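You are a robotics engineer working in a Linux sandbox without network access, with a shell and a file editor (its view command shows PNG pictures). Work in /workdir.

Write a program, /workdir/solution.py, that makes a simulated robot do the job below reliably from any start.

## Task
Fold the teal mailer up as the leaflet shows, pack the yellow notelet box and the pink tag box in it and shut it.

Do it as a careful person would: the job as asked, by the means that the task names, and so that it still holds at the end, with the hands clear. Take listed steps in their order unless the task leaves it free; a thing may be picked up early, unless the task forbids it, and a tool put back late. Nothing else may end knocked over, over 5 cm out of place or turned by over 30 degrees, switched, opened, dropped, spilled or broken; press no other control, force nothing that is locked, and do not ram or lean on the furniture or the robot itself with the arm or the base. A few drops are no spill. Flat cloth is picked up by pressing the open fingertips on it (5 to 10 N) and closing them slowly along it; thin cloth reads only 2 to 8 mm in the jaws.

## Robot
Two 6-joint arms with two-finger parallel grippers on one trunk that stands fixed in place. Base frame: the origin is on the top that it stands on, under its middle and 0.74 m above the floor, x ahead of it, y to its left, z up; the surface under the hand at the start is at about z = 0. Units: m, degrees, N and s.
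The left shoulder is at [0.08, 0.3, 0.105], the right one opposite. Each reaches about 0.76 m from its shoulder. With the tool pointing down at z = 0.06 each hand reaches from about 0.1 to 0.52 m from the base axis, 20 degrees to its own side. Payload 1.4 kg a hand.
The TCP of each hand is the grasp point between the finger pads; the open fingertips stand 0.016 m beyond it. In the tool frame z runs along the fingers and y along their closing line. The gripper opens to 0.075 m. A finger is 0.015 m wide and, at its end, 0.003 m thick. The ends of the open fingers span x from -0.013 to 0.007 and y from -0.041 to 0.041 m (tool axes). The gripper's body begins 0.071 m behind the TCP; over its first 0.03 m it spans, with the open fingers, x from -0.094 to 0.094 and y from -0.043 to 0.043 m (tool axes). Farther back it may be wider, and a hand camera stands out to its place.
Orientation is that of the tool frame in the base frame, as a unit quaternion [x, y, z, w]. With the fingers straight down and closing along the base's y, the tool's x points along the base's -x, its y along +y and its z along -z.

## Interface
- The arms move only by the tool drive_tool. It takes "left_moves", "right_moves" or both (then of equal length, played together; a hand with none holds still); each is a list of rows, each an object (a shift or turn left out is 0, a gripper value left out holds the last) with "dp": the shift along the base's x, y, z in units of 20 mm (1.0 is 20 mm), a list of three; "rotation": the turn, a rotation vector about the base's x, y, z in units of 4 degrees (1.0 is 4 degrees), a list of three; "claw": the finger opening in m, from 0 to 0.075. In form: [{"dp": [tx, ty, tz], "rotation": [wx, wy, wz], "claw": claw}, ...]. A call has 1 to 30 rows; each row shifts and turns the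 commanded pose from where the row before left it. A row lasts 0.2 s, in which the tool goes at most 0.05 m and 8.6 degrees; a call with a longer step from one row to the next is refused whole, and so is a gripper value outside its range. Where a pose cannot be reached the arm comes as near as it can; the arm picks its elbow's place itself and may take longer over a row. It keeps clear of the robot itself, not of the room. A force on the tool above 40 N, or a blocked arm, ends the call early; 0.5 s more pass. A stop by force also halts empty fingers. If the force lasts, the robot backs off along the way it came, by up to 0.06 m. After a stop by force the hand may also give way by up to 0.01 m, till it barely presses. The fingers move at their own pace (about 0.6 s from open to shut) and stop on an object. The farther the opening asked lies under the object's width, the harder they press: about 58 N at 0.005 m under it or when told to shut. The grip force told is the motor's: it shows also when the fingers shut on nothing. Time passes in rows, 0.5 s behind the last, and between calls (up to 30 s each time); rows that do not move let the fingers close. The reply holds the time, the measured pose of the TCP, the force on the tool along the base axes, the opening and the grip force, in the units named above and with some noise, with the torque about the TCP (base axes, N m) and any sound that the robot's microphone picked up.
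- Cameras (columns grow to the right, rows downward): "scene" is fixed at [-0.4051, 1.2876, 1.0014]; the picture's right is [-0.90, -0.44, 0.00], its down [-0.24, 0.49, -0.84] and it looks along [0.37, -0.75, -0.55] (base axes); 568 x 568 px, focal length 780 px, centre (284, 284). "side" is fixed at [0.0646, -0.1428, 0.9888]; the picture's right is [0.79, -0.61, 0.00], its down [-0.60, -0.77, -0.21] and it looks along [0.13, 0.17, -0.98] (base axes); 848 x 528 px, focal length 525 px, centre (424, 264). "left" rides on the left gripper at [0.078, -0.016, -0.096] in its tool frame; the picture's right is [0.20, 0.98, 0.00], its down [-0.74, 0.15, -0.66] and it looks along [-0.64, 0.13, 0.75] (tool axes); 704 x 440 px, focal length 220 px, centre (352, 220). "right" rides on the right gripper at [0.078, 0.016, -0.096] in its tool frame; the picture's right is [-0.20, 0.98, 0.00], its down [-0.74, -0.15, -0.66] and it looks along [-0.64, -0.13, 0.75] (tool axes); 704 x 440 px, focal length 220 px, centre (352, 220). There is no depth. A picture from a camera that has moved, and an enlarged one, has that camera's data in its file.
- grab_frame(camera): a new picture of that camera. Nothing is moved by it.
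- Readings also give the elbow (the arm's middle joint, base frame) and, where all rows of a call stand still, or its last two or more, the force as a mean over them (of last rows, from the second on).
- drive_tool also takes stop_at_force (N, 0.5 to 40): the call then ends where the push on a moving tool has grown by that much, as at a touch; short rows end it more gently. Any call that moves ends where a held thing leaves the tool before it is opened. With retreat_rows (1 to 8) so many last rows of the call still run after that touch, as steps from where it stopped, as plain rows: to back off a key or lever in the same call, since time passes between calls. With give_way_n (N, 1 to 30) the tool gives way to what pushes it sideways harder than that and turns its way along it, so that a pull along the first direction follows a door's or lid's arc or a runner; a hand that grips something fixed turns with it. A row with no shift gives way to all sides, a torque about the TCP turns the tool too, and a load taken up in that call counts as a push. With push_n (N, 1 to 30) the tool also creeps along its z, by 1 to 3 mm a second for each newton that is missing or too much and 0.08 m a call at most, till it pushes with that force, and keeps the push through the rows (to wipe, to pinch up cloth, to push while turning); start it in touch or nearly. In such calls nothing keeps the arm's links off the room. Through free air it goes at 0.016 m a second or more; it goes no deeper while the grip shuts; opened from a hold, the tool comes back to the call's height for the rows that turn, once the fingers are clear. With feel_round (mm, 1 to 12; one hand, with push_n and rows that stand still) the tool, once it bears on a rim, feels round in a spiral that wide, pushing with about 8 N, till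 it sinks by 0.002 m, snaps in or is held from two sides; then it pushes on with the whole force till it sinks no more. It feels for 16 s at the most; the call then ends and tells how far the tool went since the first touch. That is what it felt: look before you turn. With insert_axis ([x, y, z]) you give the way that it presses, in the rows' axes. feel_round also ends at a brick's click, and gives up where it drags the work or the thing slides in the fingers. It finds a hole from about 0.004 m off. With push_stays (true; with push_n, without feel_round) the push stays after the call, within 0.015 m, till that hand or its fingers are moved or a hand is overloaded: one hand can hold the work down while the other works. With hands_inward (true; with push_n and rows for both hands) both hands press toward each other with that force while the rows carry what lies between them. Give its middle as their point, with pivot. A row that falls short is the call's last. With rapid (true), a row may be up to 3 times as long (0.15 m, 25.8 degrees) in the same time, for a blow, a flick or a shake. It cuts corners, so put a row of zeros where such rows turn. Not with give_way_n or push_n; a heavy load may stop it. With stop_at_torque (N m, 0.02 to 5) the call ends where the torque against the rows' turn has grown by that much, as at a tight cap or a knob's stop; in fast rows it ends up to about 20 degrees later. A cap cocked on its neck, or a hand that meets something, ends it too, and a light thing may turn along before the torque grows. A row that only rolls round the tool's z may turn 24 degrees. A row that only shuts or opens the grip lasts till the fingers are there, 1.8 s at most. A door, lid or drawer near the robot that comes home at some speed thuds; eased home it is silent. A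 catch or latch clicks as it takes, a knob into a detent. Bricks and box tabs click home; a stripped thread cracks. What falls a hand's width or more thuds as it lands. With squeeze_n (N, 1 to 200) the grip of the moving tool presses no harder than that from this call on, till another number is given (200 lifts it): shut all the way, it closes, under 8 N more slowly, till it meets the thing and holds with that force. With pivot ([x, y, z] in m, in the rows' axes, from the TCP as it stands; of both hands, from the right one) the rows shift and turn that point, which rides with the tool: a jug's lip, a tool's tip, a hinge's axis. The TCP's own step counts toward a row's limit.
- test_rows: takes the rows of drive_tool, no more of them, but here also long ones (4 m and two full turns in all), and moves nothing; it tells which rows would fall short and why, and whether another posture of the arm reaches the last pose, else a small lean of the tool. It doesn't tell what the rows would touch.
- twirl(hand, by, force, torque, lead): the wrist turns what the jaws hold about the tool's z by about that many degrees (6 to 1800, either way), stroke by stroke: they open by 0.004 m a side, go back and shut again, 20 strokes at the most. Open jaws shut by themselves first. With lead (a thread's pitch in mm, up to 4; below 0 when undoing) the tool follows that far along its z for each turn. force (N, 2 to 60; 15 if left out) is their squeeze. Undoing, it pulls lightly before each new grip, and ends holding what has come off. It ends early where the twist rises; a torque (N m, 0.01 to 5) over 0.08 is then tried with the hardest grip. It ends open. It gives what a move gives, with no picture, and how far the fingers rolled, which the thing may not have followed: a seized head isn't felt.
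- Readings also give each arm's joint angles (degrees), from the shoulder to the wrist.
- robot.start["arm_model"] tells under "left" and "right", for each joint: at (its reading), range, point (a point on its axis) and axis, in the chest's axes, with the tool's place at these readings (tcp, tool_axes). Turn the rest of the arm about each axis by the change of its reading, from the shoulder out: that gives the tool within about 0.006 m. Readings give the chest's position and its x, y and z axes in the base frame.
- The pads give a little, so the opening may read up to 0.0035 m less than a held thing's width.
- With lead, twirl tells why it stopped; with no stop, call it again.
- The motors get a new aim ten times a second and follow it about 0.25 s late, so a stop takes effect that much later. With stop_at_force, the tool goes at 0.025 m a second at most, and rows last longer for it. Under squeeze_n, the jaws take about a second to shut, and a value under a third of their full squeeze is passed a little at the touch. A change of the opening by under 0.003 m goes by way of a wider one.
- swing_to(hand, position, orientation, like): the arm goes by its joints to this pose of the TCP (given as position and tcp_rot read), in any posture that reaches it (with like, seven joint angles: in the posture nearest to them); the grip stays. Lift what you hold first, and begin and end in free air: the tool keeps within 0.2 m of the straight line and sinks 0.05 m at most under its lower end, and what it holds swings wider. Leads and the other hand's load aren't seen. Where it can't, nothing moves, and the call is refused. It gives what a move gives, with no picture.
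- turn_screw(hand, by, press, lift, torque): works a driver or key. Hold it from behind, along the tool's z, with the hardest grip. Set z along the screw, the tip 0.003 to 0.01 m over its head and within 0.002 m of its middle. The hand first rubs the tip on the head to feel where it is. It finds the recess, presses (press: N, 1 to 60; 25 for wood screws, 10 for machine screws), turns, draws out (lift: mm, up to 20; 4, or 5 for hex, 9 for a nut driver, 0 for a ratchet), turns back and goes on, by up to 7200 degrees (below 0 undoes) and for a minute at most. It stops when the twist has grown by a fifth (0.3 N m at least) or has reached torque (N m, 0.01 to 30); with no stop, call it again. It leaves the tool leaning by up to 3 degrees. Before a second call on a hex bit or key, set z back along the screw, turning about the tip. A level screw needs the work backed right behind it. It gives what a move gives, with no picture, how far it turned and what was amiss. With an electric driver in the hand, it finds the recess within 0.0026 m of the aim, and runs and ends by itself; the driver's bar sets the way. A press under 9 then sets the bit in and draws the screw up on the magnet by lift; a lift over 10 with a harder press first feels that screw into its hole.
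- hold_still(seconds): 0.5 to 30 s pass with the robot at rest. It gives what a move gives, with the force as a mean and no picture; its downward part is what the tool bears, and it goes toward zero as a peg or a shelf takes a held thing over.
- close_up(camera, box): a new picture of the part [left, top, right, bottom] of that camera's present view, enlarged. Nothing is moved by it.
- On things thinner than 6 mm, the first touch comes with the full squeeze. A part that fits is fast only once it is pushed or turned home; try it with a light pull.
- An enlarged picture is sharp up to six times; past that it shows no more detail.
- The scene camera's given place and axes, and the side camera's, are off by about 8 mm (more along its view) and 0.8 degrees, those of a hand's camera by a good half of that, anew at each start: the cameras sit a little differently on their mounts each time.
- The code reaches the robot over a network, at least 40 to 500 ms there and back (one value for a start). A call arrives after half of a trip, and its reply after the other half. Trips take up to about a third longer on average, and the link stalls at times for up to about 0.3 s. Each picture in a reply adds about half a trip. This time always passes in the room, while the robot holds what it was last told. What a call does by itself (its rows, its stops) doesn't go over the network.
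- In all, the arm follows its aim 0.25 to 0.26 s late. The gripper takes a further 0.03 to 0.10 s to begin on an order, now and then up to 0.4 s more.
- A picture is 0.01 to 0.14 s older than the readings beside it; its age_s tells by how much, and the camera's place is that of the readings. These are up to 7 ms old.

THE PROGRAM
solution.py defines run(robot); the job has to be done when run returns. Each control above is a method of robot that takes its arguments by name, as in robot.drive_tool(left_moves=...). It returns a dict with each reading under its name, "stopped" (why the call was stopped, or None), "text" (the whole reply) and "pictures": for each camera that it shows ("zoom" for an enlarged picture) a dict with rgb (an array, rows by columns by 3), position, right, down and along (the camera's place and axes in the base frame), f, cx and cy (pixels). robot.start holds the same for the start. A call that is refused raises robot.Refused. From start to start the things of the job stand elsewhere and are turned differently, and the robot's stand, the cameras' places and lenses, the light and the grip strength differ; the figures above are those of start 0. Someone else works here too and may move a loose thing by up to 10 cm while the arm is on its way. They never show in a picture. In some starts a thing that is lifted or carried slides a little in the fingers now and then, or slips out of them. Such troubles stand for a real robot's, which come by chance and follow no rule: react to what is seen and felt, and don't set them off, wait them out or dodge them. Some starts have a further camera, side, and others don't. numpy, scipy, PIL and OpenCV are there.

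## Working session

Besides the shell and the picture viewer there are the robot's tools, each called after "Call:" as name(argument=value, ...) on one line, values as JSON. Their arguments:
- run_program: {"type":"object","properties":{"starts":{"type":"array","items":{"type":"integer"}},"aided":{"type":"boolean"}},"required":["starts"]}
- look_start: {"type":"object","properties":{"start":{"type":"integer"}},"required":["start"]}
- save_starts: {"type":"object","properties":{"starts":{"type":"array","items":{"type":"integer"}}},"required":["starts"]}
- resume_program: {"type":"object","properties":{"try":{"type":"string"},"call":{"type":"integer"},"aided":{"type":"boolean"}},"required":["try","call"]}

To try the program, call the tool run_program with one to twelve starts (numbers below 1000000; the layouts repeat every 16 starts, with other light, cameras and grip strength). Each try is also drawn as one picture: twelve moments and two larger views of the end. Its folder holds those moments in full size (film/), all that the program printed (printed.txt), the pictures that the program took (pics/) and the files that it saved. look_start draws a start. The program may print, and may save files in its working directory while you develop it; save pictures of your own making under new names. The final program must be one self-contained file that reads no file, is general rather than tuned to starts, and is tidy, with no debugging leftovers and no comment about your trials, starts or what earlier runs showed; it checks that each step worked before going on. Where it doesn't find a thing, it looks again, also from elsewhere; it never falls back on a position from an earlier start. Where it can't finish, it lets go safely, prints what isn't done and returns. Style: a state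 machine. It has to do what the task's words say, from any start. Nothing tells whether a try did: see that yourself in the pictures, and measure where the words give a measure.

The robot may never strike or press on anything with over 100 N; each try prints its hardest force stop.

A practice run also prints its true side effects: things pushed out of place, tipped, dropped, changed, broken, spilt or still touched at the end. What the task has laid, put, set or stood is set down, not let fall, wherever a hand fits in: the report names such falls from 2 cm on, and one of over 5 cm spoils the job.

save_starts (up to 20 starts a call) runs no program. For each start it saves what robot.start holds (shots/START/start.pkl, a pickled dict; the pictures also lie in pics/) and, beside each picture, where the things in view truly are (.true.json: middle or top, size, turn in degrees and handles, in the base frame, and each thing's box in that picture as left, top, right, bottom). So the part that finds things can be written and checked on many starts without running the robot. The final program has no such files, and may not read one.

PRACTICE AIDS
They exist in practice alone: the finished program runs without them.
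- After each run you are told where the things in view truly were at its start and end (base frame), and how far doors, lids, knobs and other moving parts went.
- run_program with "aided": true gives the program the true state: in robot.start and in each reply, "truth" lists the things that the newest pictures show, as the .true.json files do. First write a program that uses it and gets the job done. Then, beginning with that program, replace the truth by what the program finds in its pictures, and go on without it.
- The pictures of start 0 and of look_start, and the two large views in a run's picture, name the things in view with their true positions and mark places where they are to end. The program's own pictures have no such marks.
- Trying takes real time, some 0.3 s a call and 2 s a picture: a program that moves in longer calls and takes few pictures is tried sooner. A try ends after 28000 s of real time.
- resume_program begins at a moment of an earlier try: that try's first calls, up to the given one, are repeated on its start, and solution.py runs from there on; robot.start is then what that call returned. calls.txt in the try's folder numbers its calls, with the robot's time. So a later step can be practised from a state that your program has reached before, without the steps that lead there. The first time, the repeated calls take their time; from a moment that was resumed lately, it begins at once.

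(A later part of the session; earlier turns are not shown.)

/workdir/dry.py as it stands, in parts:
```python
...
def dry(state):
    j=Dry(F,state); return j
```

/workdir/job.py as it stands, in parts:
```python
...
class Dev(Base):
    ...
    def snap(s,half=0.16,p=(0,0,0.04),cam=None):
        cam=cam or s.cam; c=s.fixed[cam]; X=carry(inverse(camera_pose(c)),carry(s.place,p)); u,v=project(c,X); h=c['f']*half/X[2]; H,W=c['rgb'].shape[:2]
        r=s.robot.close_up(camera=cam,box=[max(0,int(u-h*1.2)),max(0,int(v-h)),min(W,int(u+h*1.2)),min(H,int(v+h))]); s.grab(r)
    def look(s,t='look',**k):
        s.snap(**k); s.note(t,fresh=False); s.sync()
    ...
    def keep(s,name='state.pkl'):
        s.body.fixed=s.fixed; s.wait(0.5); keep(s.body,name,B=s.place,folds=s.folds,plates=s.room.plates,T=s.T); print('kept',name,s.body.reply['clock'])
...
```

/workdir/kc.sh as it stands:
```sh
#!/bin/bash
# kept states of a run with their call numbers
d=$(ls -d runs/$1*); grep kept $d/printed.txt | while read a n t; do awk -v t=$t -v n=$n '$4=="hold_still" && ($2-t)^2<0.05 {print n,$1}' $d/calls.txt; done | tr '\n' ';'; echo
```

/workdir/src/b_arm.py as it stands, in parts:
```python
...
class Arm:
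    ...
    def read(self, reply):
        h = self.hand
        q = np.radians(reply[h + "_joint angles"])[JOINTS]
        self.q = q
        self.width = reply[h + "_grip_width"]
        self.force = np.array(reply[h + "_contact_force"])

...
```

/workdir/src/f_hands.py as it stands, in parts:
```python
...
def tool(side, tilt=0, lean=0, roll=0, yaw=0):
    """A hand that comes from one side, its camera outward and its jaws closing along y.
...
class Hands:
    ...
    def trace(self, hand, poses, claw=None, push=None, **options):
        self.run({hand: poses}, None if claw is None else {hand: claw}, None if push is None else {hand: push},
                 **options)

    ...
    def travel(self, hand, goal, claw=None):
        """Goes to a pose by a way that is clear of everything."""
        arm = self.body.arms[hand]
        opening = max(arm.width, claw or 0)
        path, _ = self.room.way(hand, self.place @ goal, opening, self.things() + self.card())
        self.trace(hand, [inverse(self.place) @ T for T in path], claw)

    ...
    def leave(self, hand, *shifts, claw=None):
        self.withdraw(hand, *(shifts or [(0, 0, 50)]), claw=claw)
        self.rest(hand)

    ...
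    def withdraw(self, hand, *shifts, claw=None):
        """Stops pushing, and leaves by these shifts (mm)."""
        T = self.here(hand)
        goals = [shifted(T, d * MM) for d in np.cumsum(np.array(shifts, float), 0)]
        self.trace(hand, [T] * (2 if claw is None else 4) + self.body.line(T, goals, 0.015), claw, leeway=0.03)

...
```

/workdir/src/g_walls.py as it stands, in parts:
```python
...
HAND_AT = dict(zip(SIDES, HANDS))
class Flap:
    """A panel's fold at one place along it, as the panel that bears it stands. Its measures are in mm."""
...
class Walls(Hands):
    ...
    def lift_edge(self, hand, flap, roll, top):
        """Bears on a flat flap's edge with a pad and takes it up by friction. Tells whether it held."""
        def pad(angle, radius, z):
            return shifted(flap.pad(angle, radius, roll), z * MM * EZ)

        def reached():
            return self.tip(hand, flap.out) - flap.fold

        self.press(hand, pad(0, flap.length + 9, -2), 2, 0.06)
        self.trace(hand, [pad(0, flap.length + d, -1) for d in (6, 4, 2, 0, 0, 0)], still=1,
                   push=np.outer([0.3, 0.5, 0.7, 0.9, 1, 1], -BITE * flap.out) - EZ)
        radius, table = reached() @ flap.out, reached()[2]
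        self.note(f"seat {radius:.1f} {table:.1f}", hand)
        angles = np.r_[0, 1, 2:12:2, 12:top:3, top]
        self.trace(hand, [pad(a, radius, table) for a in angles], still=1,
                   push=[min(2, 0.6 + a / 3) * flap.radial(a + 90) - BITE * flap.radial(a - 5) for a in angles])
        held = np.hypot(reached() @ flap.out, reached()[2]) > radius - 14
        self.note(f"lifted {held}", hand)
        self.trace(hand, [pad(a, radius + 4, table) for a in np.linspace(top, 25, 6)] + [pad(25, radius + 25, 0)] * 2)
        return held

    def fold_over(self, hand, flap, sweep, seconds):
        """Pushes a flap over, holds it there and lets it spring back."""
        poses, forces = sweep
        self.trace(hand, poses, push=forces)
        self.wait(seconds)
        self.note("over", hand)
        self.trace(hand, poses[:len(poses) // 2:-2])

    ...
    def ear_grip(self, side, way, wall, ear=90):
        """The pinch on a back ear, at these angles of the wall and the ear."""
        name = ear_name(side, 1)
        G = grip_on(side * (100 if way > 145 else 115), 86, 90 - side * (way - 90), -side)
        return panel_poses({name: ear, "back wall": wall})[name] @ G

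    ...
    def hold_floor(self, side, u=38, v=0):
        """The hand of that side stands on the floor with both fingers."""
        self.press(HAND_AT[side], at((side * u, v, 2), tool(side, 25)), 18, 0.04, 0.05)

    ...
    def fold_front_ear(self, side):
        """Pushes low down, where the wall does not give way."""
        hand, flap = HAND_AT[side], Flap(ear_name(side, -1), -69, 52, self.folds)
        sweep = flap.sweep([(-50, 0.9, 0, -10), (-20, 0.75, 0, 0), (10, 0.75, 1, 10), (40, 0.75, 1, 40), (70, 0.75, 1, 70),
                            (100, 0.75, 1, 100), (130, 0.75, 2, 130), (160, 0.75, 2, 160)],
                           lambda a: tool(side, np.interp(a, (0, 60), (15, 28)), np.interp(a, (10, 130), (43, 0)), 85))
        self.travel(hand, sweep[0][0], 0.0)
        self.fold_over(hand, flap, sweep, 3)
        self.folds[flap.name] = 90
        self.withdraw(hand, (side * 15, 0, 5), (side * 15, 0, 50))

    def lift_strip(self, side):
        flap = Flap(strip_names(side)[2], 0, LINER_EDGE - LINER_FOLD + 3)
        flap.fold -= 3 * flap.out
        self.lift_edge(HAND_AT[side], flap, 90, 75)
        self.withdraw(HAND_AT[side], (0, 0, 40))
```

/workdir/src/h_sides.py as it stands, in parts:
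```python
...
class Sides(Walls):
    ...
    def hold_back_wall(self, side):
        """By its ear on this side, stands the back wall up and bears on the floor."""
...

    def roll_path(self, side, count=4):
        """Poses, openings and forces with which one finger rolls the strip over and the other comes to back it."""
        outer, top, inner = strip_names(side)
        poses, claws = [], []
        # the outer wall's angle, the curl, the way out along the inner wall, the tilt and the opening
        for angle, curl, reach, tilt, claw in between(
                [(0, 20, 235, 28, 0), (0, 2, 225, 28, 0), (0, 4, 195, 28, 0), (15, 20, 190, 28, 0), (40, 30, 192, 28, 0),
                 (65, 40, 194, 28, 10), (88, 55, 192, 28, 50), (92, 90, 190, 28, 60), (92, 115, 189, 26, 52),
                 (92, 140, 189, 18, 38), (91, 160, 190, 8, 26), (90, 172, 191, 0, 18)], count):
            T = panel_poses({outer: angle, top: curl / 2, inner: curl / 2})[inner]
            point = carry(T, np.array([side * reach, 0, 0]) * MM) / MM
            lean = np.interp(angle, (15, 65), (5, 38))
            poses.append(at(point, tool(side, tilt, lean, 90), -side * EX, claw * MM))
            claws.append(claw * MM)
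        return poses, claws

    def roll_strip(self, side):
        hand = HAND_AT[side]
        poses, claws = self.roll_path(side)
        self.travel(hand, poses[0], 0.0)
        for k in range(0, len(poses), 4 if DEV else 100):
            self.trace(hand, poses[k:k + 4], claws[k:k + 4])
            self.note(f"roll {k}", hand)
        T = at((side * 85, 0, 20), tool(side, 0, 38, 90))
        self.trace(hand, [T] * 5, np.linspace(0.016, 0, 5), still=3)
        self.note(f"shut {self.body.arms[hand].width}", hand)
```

```bash
cd /workdir && ./kc.sh 046
python - <<'E'
s=open('src/g_walls.py').read()
s=s.replace("(130, 0.75, 2, 130), (160, 0.75, 2, 160)]","(130, 0.75, 1, 130), (150, 0.75, 1, 150)]")
s=s.replace('''    def lift_strip(''','''    def nudge_front(self, side):
        """Stands the front wall up again after the ears have pulled it outward."""
        hand, flap = HAND_AT[side], Flap("front wall", side * 50, 58)
        sweep = flap.sweep([(45, 1.0, 0, 0), (55, 0.8, 0, 0), (75, 0.75, 1, 0), (92, 0.75, 1.5, 0)],
                           lambda _: tool(side, 28, 20, -10))
        self.travel(hand, sweep[0][0], 0.0)
        self.fold_over(hand, flap, sweep, 3)
        self.folds["front wall"] = 88
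        self.withdraw(hand, (0, -12, 0), (0, -5, 35))

    def lift_strip(''')
open('src/g_walls.py','w').write(s)
s=open('src/h_sides.py').read()
a=s.index("        angles = np.r_"); b=s.index("    def roll_path")
s=s[:a]+'''        angles = np.r_[np.arange(wall, 86, 3), 86, 86, 86]
        self.trace(hand, [self.ear_grip(side, 135, a, np.interp(a, (wall, 86), (90, 78))) for a in angles],
                   push=np.outer(np.interp(angles, (wall, 86), (3, 6)), -EZ))
        self.folds["back wall"] = 88

'''+s[b:]
s=s.replace("poses, claws = [], []","poses, claws, forces = [], [], []").replace("return poses, claws","return poses, claws, forces").replace("poses, claws = self","poses, claws, forces = self")
s=s.replace("            claws.append(claw * MM)\n","            claws.append(claw * MM)\n            forces.append(np.interp(curl, (5, 20, 90, 130, 172), (0, 1, 1, 3, 1)) * T[:3, 2])\n")
s=s.replace("claws[k:k + 4])","claws[k:k + 4], forces[k:k + 4])")
open('src/h_sides.py','w').write(s)
E
cat > d7.py <<'E'
from dry import *
j=dry("046_start6/s4.pkl"); j.LIM=.012
j.hold_floor(-1); j.nudge_front(1); j.leave('right'); j.leave('left'); j.hold_back_wall(-1); j.roll_strip(1)
E
python d7.py
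cat > solution.py <<'E'
import sys; sys.path.insert(0,'/workdir')
from job import *
def run(robot):
  j=Dev(robot,'046_start6/s4.pkl'); j.look(); j.folds['front wall']=73
  j.hold_floor(-1); j.nudge_front(1); j.look('nudged'); j.leave('right'); j.leave('left'); j.look()
  j.hold_back_wall(-1); j.look('held'); j.keep('s5.pkl'); j.roll_strip(1); j.snap(0.12); j.withdraw('right',(0,-30,45),claw=0.03); j.look('rolled',half=.12)
E
```

```text
s4.pkl 152;s5.pkl 158;
   travel/nudge_front right 15 f:right front ear=11@11 f:front wall=1@13
   travel/pinch/hold_back_wall left 9 slack=10@8
   roll_strip right 4 upper=12@2
```

```bash
cd /workdir && ls && cat solution.py && wc -l src/*.py lab.py job.py dry.py off.py vis.py
```

```text
__pycache__
cal0.py
chk.py
d1.py
d2.py
d3.py
d4.py
d5.py
d6.py
d7.py
d8.py
dev.py
dry.py
fr.py
fr2.py
geo.py
job.py
kc.sh
kin.py
lab.py
m.py
off.py
pics
rect.py
rr.txt
runs
shots
shp.py
solution.py
src
start0
top.py
v
vis.py
import sys; sys.path.insert(0,'/workdir')
from job import *
def run(robot):
  j=Dev(robot,'046_start6/s4.pkl'); j.look(); j.folds['front wall']=73
  j.hold_floor(-1); j.nudge_front(1); j.look('nudged'); j.leave('right'); j.leave('left'); j.look()
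  j.hold_back_wall(-1); j.look('held'); j.keep('s5.pkl'); j.roll_strip(1); j.snap(0.12); j.withdraw('right',(0,-30,45),claw=0.03); j.look('rolled',half=.12)
  103 src/a_base.py
  220 src/b_arm.py
   90 src/c_mailer.py
  169 src/d_room.py
  126 src/f_hands.py
  215 src/g_walls.py
   43 src/h_sides.py
   51 lab.py
   45 job.py
   38 dry.py
   29 off.py
   63 vis.py
 1192 total
```

```bash
cd /workdir && cat src/a_base.py src/b_arm.py src/c_mailer.py
```

```text
import cv2
import numpy as np
from scipy.ndimage import map_coordinates
from scipy.spatial.transform import Rotation

HANDS = ("left", "right")
MM = 0.001
EX, EY, EZ = np.eye(3)


class Trouble(Exception):
    """A step could not be done."""


# ---------------------------------------------------------------- geometry

def unit(v):
    v = np.asarray(v, float)
    return v / (np.linalg.norm(v) + 1e-12)


def spin(axis, angle):
    """Rotation about a unit axis, the angle in radians."""
    x, y, z = axis
    c, s = np.cos(angle), np.sin(angle)
    t = 1 - c
    return np.array([[t * x * x + c, t * x * y - s * z, t * x * z + s * y],
                     [t * x * y + s * z, t * y * y + c, t * y * z - s * x],
                     [t * x * z - s * y, t * y * z + s * x, t * z * z + c]])


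def turn(axis, degrees):
    return spin(axis, np.radians(degrees))


def exp_rot(v):
    return spin(unit(v), np.linalg.norm(v))


def log_rot(R):
    v = 0.5 * np.array([R[2, 1] - R[1, 2], R[0, 2] - R[2, 0], R[1, 0] - R[0, 1]])
    s, c = np.linalg.norm(v), 0.5 * (np.trace(R) - 1)
    if c < -0.99:
        return Rotation.from_matrix(R).as_rotvec()
    return v if s < 1e-9 else v * np.arctan2(s, c) / s


def pose(p=(0, 0, 0), R=np.eye(3)):
    T = np.eye(4)
    T[:3, :3], T[:3, 3] = R, p
    return T


def inverse(T):
    return pose(-T[:3, :3].T @ T[:3, 3], T[:3, :3].T)


def carry(T, points):
    return np.asarray(points) @ T[:3, :3].T + T[:3, 3]


def flat_pose(x, y, yaw):
    """A pose on the table, the yaw in radians."""
    return pose((x, y, 0), spin(EZ, yaw))


def yaw_of(T):
    return np.arctan2(T[1, 0], T[0, 0])


def gap(A, B):
    """Shift and rotation vector that lead from pose A to pose B."""
    return np.r_[B[:3, 3] - A[:3, 3], log_rot(B[:3, :3] @ A[:3, :3].T)]


def blend(A, B, share):
    g = gap(A, B) * share
    return pose(A[:3, 3] + g[:3], exp_rot(g[3:]) @ A[:3, :3])


def shifted(T, d):
    return pose(T[:3, 3] + d, T[:3, :3])


def cross(a, b):
    """Cross product over the last axis."""
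    return np.stack([a[..., 1] * b[..., 2] - a[..., 2] * b[..., 1],
                     a[..., 2] * b[..., 0] - a[..., 0] * b[..., 2],
                     a[..., 0] * b[..., 1] - a[..., 1] * b[..., 0]], -1)


def camera_pose(picture):
    R = np.stack([picture["right"], picture["down"], picture["along"]], 1)
    U, _, V = np.linalg.svd(R)
    return pose(picture["position"], U @ V)


def project(picture, X):
    """Pixels of points given in the camera's frame."""
    z = np.maximum(X[..., 2], 1e-3)
    return np.stack([picture["cx"] + picture["f"] * X[..., 0] / z,
                     picture["cy"] + picture["f"] * X[..., 1] / z], -1)


# ---------------------------------------------------------------- arms

JOINTS = [0, 1, 3, 4, 5, 6]
TIP = 0.016                                  # fingertips beyond the TCP
STIFFNESS = np.array([80.0, 80.0, 80.0, 10.0, 10.0, 10.0])
TIP_POINT = np.array([-0.0015, 0, TIP])
FRICTION = np.radians([0.55, 0.9, 1.1, 1.3, 1.25, 1.25])

# What the readings miss: joint offsets, base shift, sag, backlash and the camera's mount.
OFFSET, BASE, SAG, LASH, MOUNT = slice(0, 6), slice(6, 9), slice(9, 15), slice(15, 21), slice(21, 27)
ERROR_SPREAD = np.r_[np.radians([1.5, 1.0, 1.0, 3.0, 2.0, 2.5]), [0.012] * 3,
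                     np.radians([0.001, 0.05, 0.1, 0.5, 0.5, 0.5]), np.radians([0.08] * 6),
                     [0.003] * 3, np.radians([0.5] * 3)]
ERROR_MEAN = np.r_[np.zeros(9), np.radians([0, 0.02, 0.0, 0.5, 0.6, 0.3]),
                   -np.radians([0.1, 0.03, 0.05, 0.15, 0.17, 0.25]), np.zeros(6)]


class Arm:
    """Kinematics of one arm, as read and as it truly stands."""

    def __init__(self, start, hand):
        model, chest = start["arm_model"][hand], np.array(start["chest position"])
        self.hand = hand
        self.zero = np.radians(model["at"])[JOINTS]
        self.limits = np.radians(model["range"])[JOINTS]
        self.points = np.array(model["point"])[JOINTS] + chest
        self.axes = np.array([unit(a) for a in np.array(model["axis"])[JOINTS]])
        U, _, V = np.linalg.svd(np.array(model["tool_axes"]).T)
        self.tool = pose(np.array(model["tcp"]) + chest, U @ V)
        self.foot = self.points[0] * [1, 1, 0]
        self.error = ERROR_MEAN.copy()
        self.heading = np.zeros(6)           # which way each joint last went, -1 to 1
        self.friction = FRICTION.copy()
        self.bias = np.zeros(6)
        self.command = None
        self.claw = start[hand + "_grip_width"]
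        self.q = self.aim = self.zero.copy()
        self.read(start)
        self.mount = inverse(self.chain(self.q)[0]) @ camera_pose(start["pictures"][hand])

    def read(self, reply):
        h = self.hand
        q = np.radians(reply[h + "_joint angles"])[JOINTS]
        self.q = q
        self.width = reply[h + "_grip_width"]
        self.force = np.array(reply[h + "_contact_force"])

    def chain(self, q):
        """The tool's pose, and a point and the axis of each joint."""
        R, t = np.eye(3), np.zeros(3)
        points, axes = np.empty((6, 3)), np.empty((6, 3))
        for j, angle in enumerate(q - self.zero):
            points[j], axes[j] = R @ self.points[j] + t, R @ self.axes[j]
            R = R @ spin(self.axes[j], angle)
            t = points[j] - R @ self.points[j]
        return pose(t, R) @ self.tool, points, axes

    def weight(self, q):
        """Rough gravity torque at each joint."""
        T, P, A = self.chain(q)
        centres = np.array([P[0], (P[1] + P[2]) / 2, (P[2] + P[3]) / 2, P[4], P[5], carry(T, (-0.04, 0, -0.09))])
        loads = -9.81 * np.array([0, 1.2, 1.0, 0.45, 0.4, 0.6])
        total = np.cumsum(loads[::-1])[::-1]
        lever = np.cumsum((centres * loads[:, None])[::-1], 0)[::-1] - P * total[:, None]
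        return A[:, 0] * lever[:, 1] - A[:, 1] * lever[:, 0]

    def bend(self, q, heading):
        e = self.error
        return e[OFFSET] + e[SAG] * self.weight(q) + e[LASH] * heading

    def true_pose(self, q=None, heading=None):
        q = self.q if q is None else q
        heading = self.heading if heading is None else heading
        return shifted(self.chain(q + self.bend(q, heading))[0], self.error[BASE])

    def true_mount(self):
        e = self.error[MOUNT]
        return self.mount @ pose(e[:3], exp_rot(e[3:]))

    def solve(self, goal, q):
        """Joint angles near q for a pose as read, and what is left of the miss."""
        q = q.copy()
        for _ in range(40):
            T, P, A = self.chain(q)
            miss = gap(T, goal)
            if np.abs(miss).max() < 2e-5:
                break
            J = np.vstack([cross(A, T[:3, 3] - P).T, A.T])
            step = np.linalg.solve(J.T @ J + 1e-6 * np.eye(6), J.T @ miss)
            q += step * min(1, 0.4 / np.abs(step).max())
        return q, np.abs(miss).max()

    def seed(self, goal):
        """A posture with the elbow up from which to solve for a pose."""
        wrist = carry(goal, (-0.044, 0, -0.17)) - self.foot
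        return np.r_[np.arctan2(wrist[1], wrist[0]) * self.axes[0, 2], np.radians([15, 95, 55, 90, 0])]

    def reach(self, goal, q=None):
        """Readings at which the tool truly stands at the goal, and the miss."""
        q = self.seed(goal) if q is None else q + self.error[OFFSET]
        bent, miss = self.solve(shifted(goal, -self.error[BASE]), q)
        bent[5] = (bent[5] + np.pi) % (2 * np.pi) - np.pi
        return bent - self.bend(bent - self.error[OFFSET], 0), miss

    def sweep(self, first, last, speed=0.035, swivel=7.0):
        """True poses, one a row, along which the joints turn evenly between two postures."""
        rough = [self.true_pose(q, 0) for q in np.linspace(first, last, 7)]
        steps = 6 * np.array([gap(a, b) for a, b in zip(rough, rough[1:])])
        n = int(max(np.linalg.norm(steps[:, :3], axis=1).max() / speed,
                    np.degrees(np.linalg.norm(steps[:, 3:], axis=1).max()) / swivel)) + 1
        return [self.true_pose(q, 0) for q in np.linspace(first, last, n + 1)[1:]]

    def torques(self, q, force):
        """Joint torques that make the fingertips push with this force."""
        T, P, A = self.chain(q)
        return cross(A, carry(T, TIP_POINT) - P) @ force

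    def slack(self, q):
        """Degrees to the nearest end of a joint's range."""
        return np.degrees(np.minimum(q - self.limits[:, 0], self.limits[:, 1] - q).min())


class Body:
    """Drives both arms along true poses, leading each joint by its friction."""

    def __init__(self, robot):
        self.robot = robot
        self.arms = {h: Arm(robot.start, h) for h in HANDS}
        self.reply = robot.start

    def take(self, reply):
        self.reply = reply
        for arm in self.arms.values():
            before = arm.q
            arm.read(reply)
            if arm.command is None:
                arm.heading = np.clip(arm.heading + (arm.q - before) / np.radians(0.3), -1, 1)
        return reply

    def where(self, hand):
        return self.arms[hand].true_pose()

    def swing(self, hand, goal):
        arm = self.arms[hand]
        q, _ = arm.reach(goal)
        T = arm.chain(q)[0]
        arm.command = None
        self.take(self.robot.swing_to(hand=hand, position=T[:3, 3].tolist(),
                                      orientation=Rotation.from_matrix(T[:3, :3]).as_quat().tolist(),
                                      like=np.insert(np.degrees(q), 2, 0).tolist()))
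        arm.command, arm.aim = T, q

    def follow(self, paths, claws=None, still=0, pushes=None, **options):
        """Runs lists of true poses, one pose a row. Returns why it ended early, or None."""
        claws, pushes = claws or {}, pushes or {}
        count = max(len(p) for p in paths.values())
        plans = {}
        for hand, path in paths.items():
            arm = self.arms[hand]
            q, heading, plan = arm.q, arm.heading, []
            for k in range(count):
                goal, miss = arm.reach(path[min(k, len(path) - 1)], q)
                if miss > 1e-3:
                    raise Trouble(f"the {hand} hand cannot reach")
                heading = np.clip(heading + (goal - q) / np.radians(0.15), -1, 1)
                q = goal
                aim = q + (arm.friction - arm.error[LASH]) * heading - arm.bias
                if hand in pushes:
                    push = np.atleast_2d(pushes[hand])
                    aim = aim + arm.torques(q, push[min(k, len(push) - 1)]) / STIFFNESS
                aim = np.clip(aim, arm.limits[:, 0] + 0.01, arm.limits[:, 1] - 0.01)
                plan.append((arm.chain(aim)[0], heading, aim))
            plans[hand] = plan
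        rows, states = {h: [] for h in paths}, {h: [] for h in paths}
        last = {h: self.arms[h].command for h in paths}
        for k in range(count + still):
            steps = {h: gap(last[h], plans[h][min(k, count - 1)][0]) for h in paths}
            parts = max(int(max(np.linalg.norm(s[:3]) / 0.048, np.linalg.norm(s[3:]) / 0.147)) + 1
                        for s in steps.values())
            for hand, step in steps.items():
                row = {"dp": (step[:3] / parts / 0.02).tolist(),
                       "rotation": (np.degrees(step[3:]) / parts / 4).tolist()}
                if hand in claws:
                    claw = np.atleast_1d(claws[hand])
                    row["claw"] = self.arms[hand].claw = float(claw[min(k, len(claw) - 1)])
                state = plans[hand][min(k, count - 1)]
                rows[hand] += [row] * parts
                states[hand] += [(blend(last[hand], state[0], (i + 1) / parts),) + state[1:] for i in range(parts)]
                last[hand] = state[0]
        total = len(next(iter(rows.values())))
        size = -(-total // -(-total // 30))
        for first in range(0, total, size):
            reply = self.take(self.robot.drive_tool(
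                **{h + "_moves": r[first:first + size] for h, r in rows.items()}, **options))
            for hand in paths:
                arm = self.arms[hand]
                arm.command, arm.heading, arm.aim = states[hand][min(first + size, total) - 1]
            short = [k + ": " + reply[k] for k in reply if "out of reach" in k]
            if reply["stopped"] or short:
                for hand in HANDS if reply["stopped"] else paths:
                    arm = self.arms[hand]
                    arm.command, arm.aim = arm.chain(arm.q)[0], arm.q
                return reply["stopped"] or short[0]
        return None

    @staticmethod
    def line(here, goals, speed, swivel=6.0):
        """Poses along straight lines through the goals; speed in m and swivel in degrees a row."""
        path = []
        for goal in goals:
            g = gap(here, goal)
            n = int(max(np.linalg.norm(g[:3]) / speed, np.degrees(np.linalg.norm(g[3:])) / swivel)) + 1
            path += [blend(here, goal, (k + 1) / n) for k in range(n)]
            here = goal
        return path

    def picture(self, camera):
        return self.robot.grab_frame(camera=camera)["pictures"][camera]



# ---------------------------------------------------------------- the mailer
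# Its frame lies on the table under the middle of its floor: x along the front wall, y toward the lid.
# A side is -1 (left) or 1 (right), an end -1 (front) or 1 (back). Its measures are in mm.

CARD = 3.0
END_FOLD, SIDE_FOLD, EAR_FOLD, WING_FOLD = 56.5, 88.3, 85.0, 77.0
RIM_FOLD, LINER_FOLD, LINER_EDGE = 146.4, 153.1, 208.8
LID_FOLD, TUCK_FOLD = 114.4, 224.0
SIDES = ENDS = (-1, 1)
WALL_NAME = {-1: "front wall", 1: "back wall"}
SIDE_NAME = {-1: "left", 1: "right"}


def ear_name(side, end):
    return f"{SIDE_NAME[side]} {WALL_NAME[end].split()[0]} ear"


def strip_names(side):
    return [f"{SIDE_NAME[side]} {part}" for part in ("outer wall", "wall top", "inner wall")]


def wing_name(side):
    return f"{SIDE_NAME[side]} lid wing"


class Panel:
    """A piece of the blank. It lies outward of its fold and turns up about it."""

    def __init__(self, parent, outward, fold, corners):
        corners = np.array(corners, float)
        following = np.roll(corners, -1, 0)
        if np.sum(corners[:, 0] * following[:, 1] - corners[:, 1] * following[:, 0]) < 0:
            corners = corners[::-1]
        self.parent, self.corners = parent, corners * MM
        self.axis = np.cross(outward, EZ)
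        self.pivot = (fold * outward + CARD / 2 * EZ) * MM


def cut_blank():
    def mirrored(half, axis):
        flip = (-1, 1) if axis == 0 else (1, -1)
        return np.vstack([half, np.array(half)[::-1] * flip])

    wall = [(85.3, END_FOLD), (85.3, LID_FOLD)]
    notch = [(10.7, LID_FOLD), (7.6, 106.8), (2.5, 104.0)]
    ear = [(EAR_FOLD, 59.5), (133, 59.8), (137, 63.9), (137, 96.6), (112.3, 110.3), (EAR_FOLD, 112.3)]
    wing = [(WING_FOLD, 117), (84.6, 118.7), (91.3, 121.7), (101.3, 128.7), (113, 142.8), (125.7, 162.8),
            (125.7, 200.3), (WING_FOLD, 217.6)]
    tuck = [(72.5, TUCK_FOLD), (72.5, 252), (70.8, 261), (66, 268.8), (58.5, 273.7), (50, 275.5)]
    strip = [(SIDE_FOLD, [(SIDE_FOLD, END_FOLD), (93.6, 57.8), (RIM_FOLD, 57.8)]),
             (RIM_FOLD, [(RIM_FOLD, 53.5), (LINER_FOLD, 53.5)]),
             (LINER_FOLD, [(LINER_FOLD, 53.3), (LINER_EDGE, 50.8)])]
    panels = {"floor": Panel(None, EY, 0, mirrored([(SIDE_FOLD, -END_FOLD), (SIDE_FOLD, END_FOLD)], 0)),
              "front wall": Panel("floor", -EY, END_FOLD, mirrored(wall + notch, 0) * (1, -1)),
              "back wall": Panel("floor", EY, END_FOLD, mirrored(wall, 0)),
              "lid": Panel("back wall", EY, LID_FOLD, mirrored([(77.5, LID_FOLD), (77.5, TUCK_FOLD)], 0)),
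              "tuck flap": Panel("lid", EY, TUCK_FOLD, mirrored(tuck, 0))}
    for side in SIDES:
        for end in ENDS:
            panels[ear_name(side, end)] = Panel(WALL_NAME[end], side * EX, EAR_FOLD, np.array(ear) * (side, end))
        panels[wing_name(side)] = Panel("lid", side * EX, WING_FOLD, np.array(wing) * (side, 1))
        parent = "floor"
        for name, (fold, half) in zip(strip_names(side), strip):
            panels[name] = Panel(parent, side * EX, fold, mirrored(half, 1) * (side, 1))
            parent = name
    return panels


PANELS = cut_blank()


def about(name, angle):
    """The motion of turning by an angle about a panel's fold."""
    panel = PANELS[name]
    R = turn(panel.axis, angle)
    return pose(panel.pivot - R @ panel.pivot, R)


def panel_poses(folds):
    """Where each panel has gone from its place in the flat blank, for fold angles in degrees.

    The floor's own angle is that by which it is tipped up about its front edge.
    """
    poses = {"floor": about("front wall", -folds.get("floor", 0))}
    for name, panel in PANELS.items():
        if panel.parent:
            poses[name] = poses[panel.parent] @ about(name, folds.get(name, 0))
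    return poses
```

```bash
cd /workdir && cat src/d_room.py src/f_hands.py
```

```text
# ---------------------------------------------------------------- clearance

FINGER_BALLS = np.array([(-1, 1, 12, 5), (-4, 3, -8, 8), (-18, 3, -6, 5), (-4, 7, -32, 9), (-22, 7, -26, 9),
                         (-39, 7, -28, 7), (-6, 11, -57, 12), (-32, 11, -55, 12), (-58, 11, -52, 11),
                         (-85, 11, -63, 11)]) * MM
PALM_BALLS = np.array([(x, y, -81, 13) for x in (-86, -59, -32, -6) for y in (-30, 0, 30)] +
                      [(-44, 0, z, 31) for z in (-115, -145)] + [(5, 0, -114, 10), (42, 0, -110, 14)]) * MM
FINGERS = 2 * len(FINGER_BALLS)
HAND = FINGERS + len(PALM_BALLS) + 1
UPPER_ARM = slice(HAND, HAND + 6)
LINK_RADIUS = 0.046
WRIST_BALLS = np.array([(37, 9, 33), (0, -2, 32), (-30, -16, 25)]) * MM
POST_FOOT, POST_TOP = np.array([-0.007, -0.002, 0.098]), np.array([-0.147, 0, 0.5])
POST_DRUMS = (0.063, 0.054), (0.041, 0.098)  # radius and height
POLE_RADIUS = 0.032
ARM_DRUM, ARM_PLATE = (0.04, 0.166), (0.05, 0.117, 0.045)
UNREACHABLE = -1.0


def hull(arm, q, opening):
    """Balls (x, y, z, radius) that fill fingers, palm, camera and links."""
    T, P, A = arm.chain(q)
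    finger = FINGER_BALLS + (0, opening / 2, 0, 0)
    hand = np.vstack([finger, finger * (1, -1, 1, 1), PALM_BALLS, np.r_[arm.mount[:3, 3], 0.026]])
    hand[:, :3] = carry(T, hand[:, :3])
    links = np.vstack([np.linspace(P[1], P[2], 6), np.linspace(P[2], P[3], 7), (P[3] + P[4]) / 2])
    wrist = P[4] + WRIST_BALLS[:, :2] @ [A[4], unit(P[3] - P[4] - 0.04 * A[4])]
    return np.vstack([hand, np.c_[links, np.full(len(links), LINK_RADIUS)], np.c_[wrist, WRIST_BALLS[:, 2]]])


def ball_gap(a, b):
    return (np.linalg.norm(a[:, None, :3] - b[None, :, :3], axis=2) - a[:, None, 3] - b[None, :, 3]).min()


def drum_gap(balls, foot, radius, height):
    aside = np.linalg.norm(balls[:, :2] - foot[:2], axis=1) - radius
    return (np.hypot(np.maximum(aside, 0), np.maximum(balls[:, 2] - height, 0)) - balls[:, 3]).min()


def post_gap(balls):
    pole = POST_TOP - POST_FOOT
    d = balls[:, :3] - POST_FOOT
    d -= np.clip(d @ pole / (pole @ pole), 0, 2)[:, None] * pole
    return min([(np.linalg.norm(d, axis=1) - POLE_RADIUS - balls[:, 3]).min()] +
               [drum_gap(balls, POST_FOOT, *drum) for drum in POST_DRUMS])


def base_gap(balls, foot):
    d = np.maximum(np.abs(balls[:, :3] - foot) - ARM_PLATE, 0)
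    return min((np.linalg.norm(d, axis=1) - balls[:, 3]).min(), drum_gap(balls, foot, *ARM_DRUM))


def plate_gap(balls, T, corners, thickness):
    """Gap to a plate whose underside has these corners in the plane z = 0 of the pose T."""
    X = carry(inverse(T), balls[:, :3])
    sides = np.roll(corners, -1, 0) - corners
    d = X[:, None, :2] - corners
    along = np.clip((d * sides).sum(2) / ((sides * sides).sum(1) + 1e-12), 0, 1)
    aside = np.linalg.norm(d - along[..., None] * sides, axis=2).min(1)
    level = (d[..., 1] < 0) != (d[..., 1] < sides[:, 1])
    inside = (level & (d[..., 0] < d[..., 1] * sides[:, 0] / (sides[:, 1] + 1e-15))).sum(1) % 2 == 1
    over = np.maximum(np.abs(X[:, 2] - thickness / 2) - thickness / 2, 0)
    return (np.hypot(np.where(inside, 0, aside), over) - balls[:, 3]).min()


class Stance:
    """An arm at one pose: the space it truly fills, and that which the robot's own guard reckons with."""

    def __init__(self, arm, q, opening, force=np.zeros(3)):
        told = q + arm.torques(q, force) / STIFFNESS
        self.arm, self.q = arm, q
        self.true = hull(arm, q + arm.bend(q, 0), opening) + np.r_[arm.error[BASE], 0]
        self.told = hull(arm, told, opening)
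        self.slack = min(arm.slack(q), arm.slack(told))

    def own_gap(self):
        """The least gap to the table, the post, the arms' bases and the joints' ends (a degree for 3 mm)."""
        foot = self.arm.foot
        gaps = [3 * MM * (self.slack - 1), (self.true[FINGERS:, 2] - self.true[FINGERS:, 3]).min()]
        for balls in (self.true, self.told):
            gaps += [post_gap(balls), base_gap(balls[:HAND], foot), base_gap(balls[:HAND], foot * (1, -1, 1))]
        gaps.append(ball_gap(self.told[:HAND], self.told[UPPER_ARM]) - 0.003)
        return min(gaps)

    def gap_to(self, other):
        return min(ball_gap(self.true, other.true), ball_gap(self.told, other.told))


class Room:
    """Knows what stands where, and finds free ways for the hands."""

    def __init__(self, body):
        self.body = body
        self.plates = {}                     # name: (pose, corners, thickness)

    def stances(self, hand, poses, opening, force=np.zeros(3)):
        """The arm at each of the poses, or None if one is out of reach."""
        arm, q, found = self.body.arms[hand], None, []
        for T in poses:
            q, miss = arm.reach(T, q)
            if miss > 1e-3:
                return None
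            found.append(Stance(arm, q, opening, force))
        return found

    def now(self, hand):
        arm = self.body.arms[hand]
        stance = Stance(arm, arm.q, arm.width)
        stance.told = hull(arm, arm.aim, arm.width)
        return stance

    def gap(self, stances, plates=(), others=()):
        """The least gap of the stances to the robot, to the plates and to the other arm's stances."""
        if stances is None:
            return UNREACHABLE
        balls = np.vstack([s.true for s in stances])
        return min([s.own_gap() for s in stances] + [plate_gap(balls, *plate) for plate in plates] +
                   [s.gap_to(o) for s in stances for o in others])

    def way(self, hand, goal, opening, plates):
        """Poses that lead to the goal, as clear of everything as can be, and their least gap."""
        arm, start = self.body.arms[hand], self.body.where(hand)
        other = [self.now(partner(hand))]
        first, (last, miss) = arm.q, arm.reach(goal)
        if miss > 1e-3:
            raise Trouble(f"the {hand} hand cannot reach")

        def least(qs):
            return self.gap([Stance(arm, q, opening) for q in qs], plates, other)

        def raised(T, height):
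            q, miss = arm.reach(shifted(T, height * EZ))
            return [np.clip(q, arm.limits[:, 0] + 0.05, arm.limits[:, 1] - 0.05)] if miss < 1e-3 else []

        enough = min(0.012, least([first]) - 0.002, least([last]) - 0.002)
        rest = [arm.reach(rest_pose(arm))[0]]
        routes = [[]]
        for height in (0.04, 0.09):
            up, down = raised(start, height), raised(goal, height)
            routes += [down, up, up + down]
        routes += [rest, up + rest + down, raised(start, 0.15) + rest + raised(goal, 0.15)]
        best = None
        for route in routes:
            knots = [first] + route + [last]
            qs = np.vstack([np.linspace(a, b, int(np.abs(b - a).max() / 0.09) + 3) for a, b in zip(knots, knots[1:])])
            found = least(qs), knots
            if best is None or found[0] > best[0]:
                best = found
            if found[0] >= enough:
                break
        return [T for a, b in zip(best[1], best[1][1:]) for T in arm.sweep(a, b)], best[0]


def partner(hand):
    return HANDS[1 - HANDS.index(hand)]


def facing(along, x_axis):
    """The tool's orientation from the way its fingers point and the side its camera is on."""
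    z = unit(along)
    x = unit(x_axis - z * np.dot(x_axis, z))
    return np.stack([x, np.cross(z, x), z], 1)


def rest_pose(arm):
    out = EX
    return pose(arm.foot + 0.2 * out + 0.19 * EZ, facing(0.55 * out - EZ, -out))


# ---------------------------------------------------------------- hand moves in the mailer's frame

def sin(degrees):
    return np.sin(np.radians(degrees))


def cos(degrees):
    return np.cos(np.radians(degrees))


def tool(side, tilt=0, lean=0, roll=0, yaw=0):
    """A hand that comes from one side, its camera outward and its jaws closing along y.

    Roll turns the camera to the front; tilt takes the wrist out to that side, lean takes it to the front.
    """
    return (turn(EZ, yaw) @ turn(EX, lean) @ turn(EY, side * tilt) @ turn(EZ, -side * roll) @
            facing(-EZ, side * EX))


def at(point, R, toward=None, opening=0.0):
    """The pose that puts the fingertips at a point (mm), or the tip of the finger that lies toward a direction."""
    offset = TIP_POINT if toward is None else TIP_POINT + EY * np.sign(R[:, 1] @ toward) * opening / 2
    return pose(np.array(point, float) * MM - R @ offset + 0.005 * abs(R[2, 0]) * EZ, R)


def grip_on(u, v, way, flip=1):
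    """The pose that pinches the flat blank at a point (mm), the wrist lying that way (degrees) from it."""
    back = np.array([cos(way), sin(way), 0])
    R = facing(-back, flip * np.cross(EZ, back))
    return pose(np.array([u, v, CARD / 2]) * MM - R @ TIP_POINT, R)


def between(rows, count):
    """Rows of numbers with that many steps from each to the next."""
    rows = np.array(rows, float)
    return np.vstack([np.linspace(a, b, count + 1)[1:] for a, b in zip(rows, rows[1:])])


def best_of(options, score):
    """The option with the highest score, and that score."""
    scores = [score(option) for option in options]
    return options[int(np.argmax(scores))], max(scores)


class Hands:
    """Moves the hands round the mailer, whose place and folds it keeps."""

    def __init__(self, robot):
        self.robot = robot
        self.body = Body(robot)
        self.room = Room(self.body)
        self.place = np.eye(4)
        self.folds = {name: 0.0 for name in PANELS}

    def card(self, folds=None, place=None, names=PANELS):
        """The mailer's panels as plates."""
        poses = panel_poses(self.folds if folds is None else {**self.folds, **folds})
        place = self.place if place is None else place
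        return [(place @ poses[name], PANELS[name].corners, CARD * MM) for name in names]

    def things(self):
        return list(self.room.plates.values())

    def stances(self, hand, poses, opening=0.0, force=(0, 0, 0), place=None):
        place = self.place if place is None else place
        return self.room.stances(hand, [place @ T for T in poses], opening, place[:3, :3] @ force)

    def here(self, hand):
        return inverse(self.place) @ self.body.where(hand)

    def tip(self, hand, toward=None):
        """Where the fingertips are (mm), or the tip of the finger that lies toward a direction."""
        T = self.here(hand)
        return (T[:3, 3] - at((0, 0, 0), T[:3, :3], toward, self.body.arms[hand].claw)[:3, 3]) / MM

    def run(self, paths, claws=None, pushes=None, still=0, leeway=0.0):
        """Runs poses, and forces to push with, given in the mailer's frame. It may end a leeway (m) short."""
        why = self.body.follow({h: [self.place @ T for T in path] for h, path in paths.items()}, claws, still,
                               {h: np.array(f, float) @ self.place[:3, :3].T for h, f in (pushes or {}).items()})
        if why:
            self.note(why)
        if why and any(np.linalg.norm(gap(self.here(h), path[-1])[:3]) > leeway for h, path in paths.items()):
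            raise Trouble(why)

    def trace(self, hand, poses, claw=None, push=None, **options):
        self.run({hand: poses}, None if claw is None else {hand: claw}, None if push is None else {hand: push},
                 **options)

    def slide(self, hand, *goals, speed=0.015, **options):
        self.trace(hand, self.body.line(self.here(hand), goals, speed), **options)

    def travel(self, hand, goal, claw=None):
        """Goes to a pose by a way that is clear of everything."""
        arm = self.body.arms[hand]
        opening = max(arm.width, claw or 0)
        path, _ = self.room.way(hand, self.place @ goal, opening, self.things() + self.card())
        self.trace(hand, [inverse(self.place) @ T for T in path], claw)

    def rest(self, hand):
        arm = self.body.arms[hand]
        if np.abs(gap(self.body.where(hand), rest_pose(arm))).max() > 0.03:
            self.travel(hand, inverse(self.place) @ rest_pose(arm))
        if np.abs((arm.aim - arm.q) / FRICTION).max() > 1.8:
            self.body.swing(hand, rest_pose(arm))

    def leave(self, hand, *shifts, claw=None):
        self.withdraw(hand, *(shifts or [(0, 0, 50)]), claw=claw)
        self.rest(hand)

    def press(self, hand, T, force, claw, height=0.04):
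        """Comes down on a pose from above and keeps pressing there."""
        self.travel(hand, shifted(T, height * EZ), claw)
        heights = np.r_[np.arange(height - 0.012, 0.012, -0.012), 0.012, 0.012, 0.009, 0.006, 0.003, np.zeros(5)]
        shares = np.r_[np.zeros(len(heights) - 4), 0.25, 0.5, 0.75, 1]
        self.trace(hand, [shifted(T, z * EZ) for z in heights], push=np.outer(shares, -force * EZ))

    def withdraw(self, hand, *shifts, claw=None):
        """Stops pushing, and leaves by these shifts (mm)."""
        T = self.here(hand)
        goals = [shifted(T, d * MM) for d in np.cumsum(np.array(shifts, float), 0)]
        self.trace(hand, [T] * (2 if claw is None else 4) + self.body.line(T, goals, 0.015), claw, leeway=0.03)

    def wait(self, seconds):
        self.body.take(self.robot.hold_still(seconds=seconds))
```

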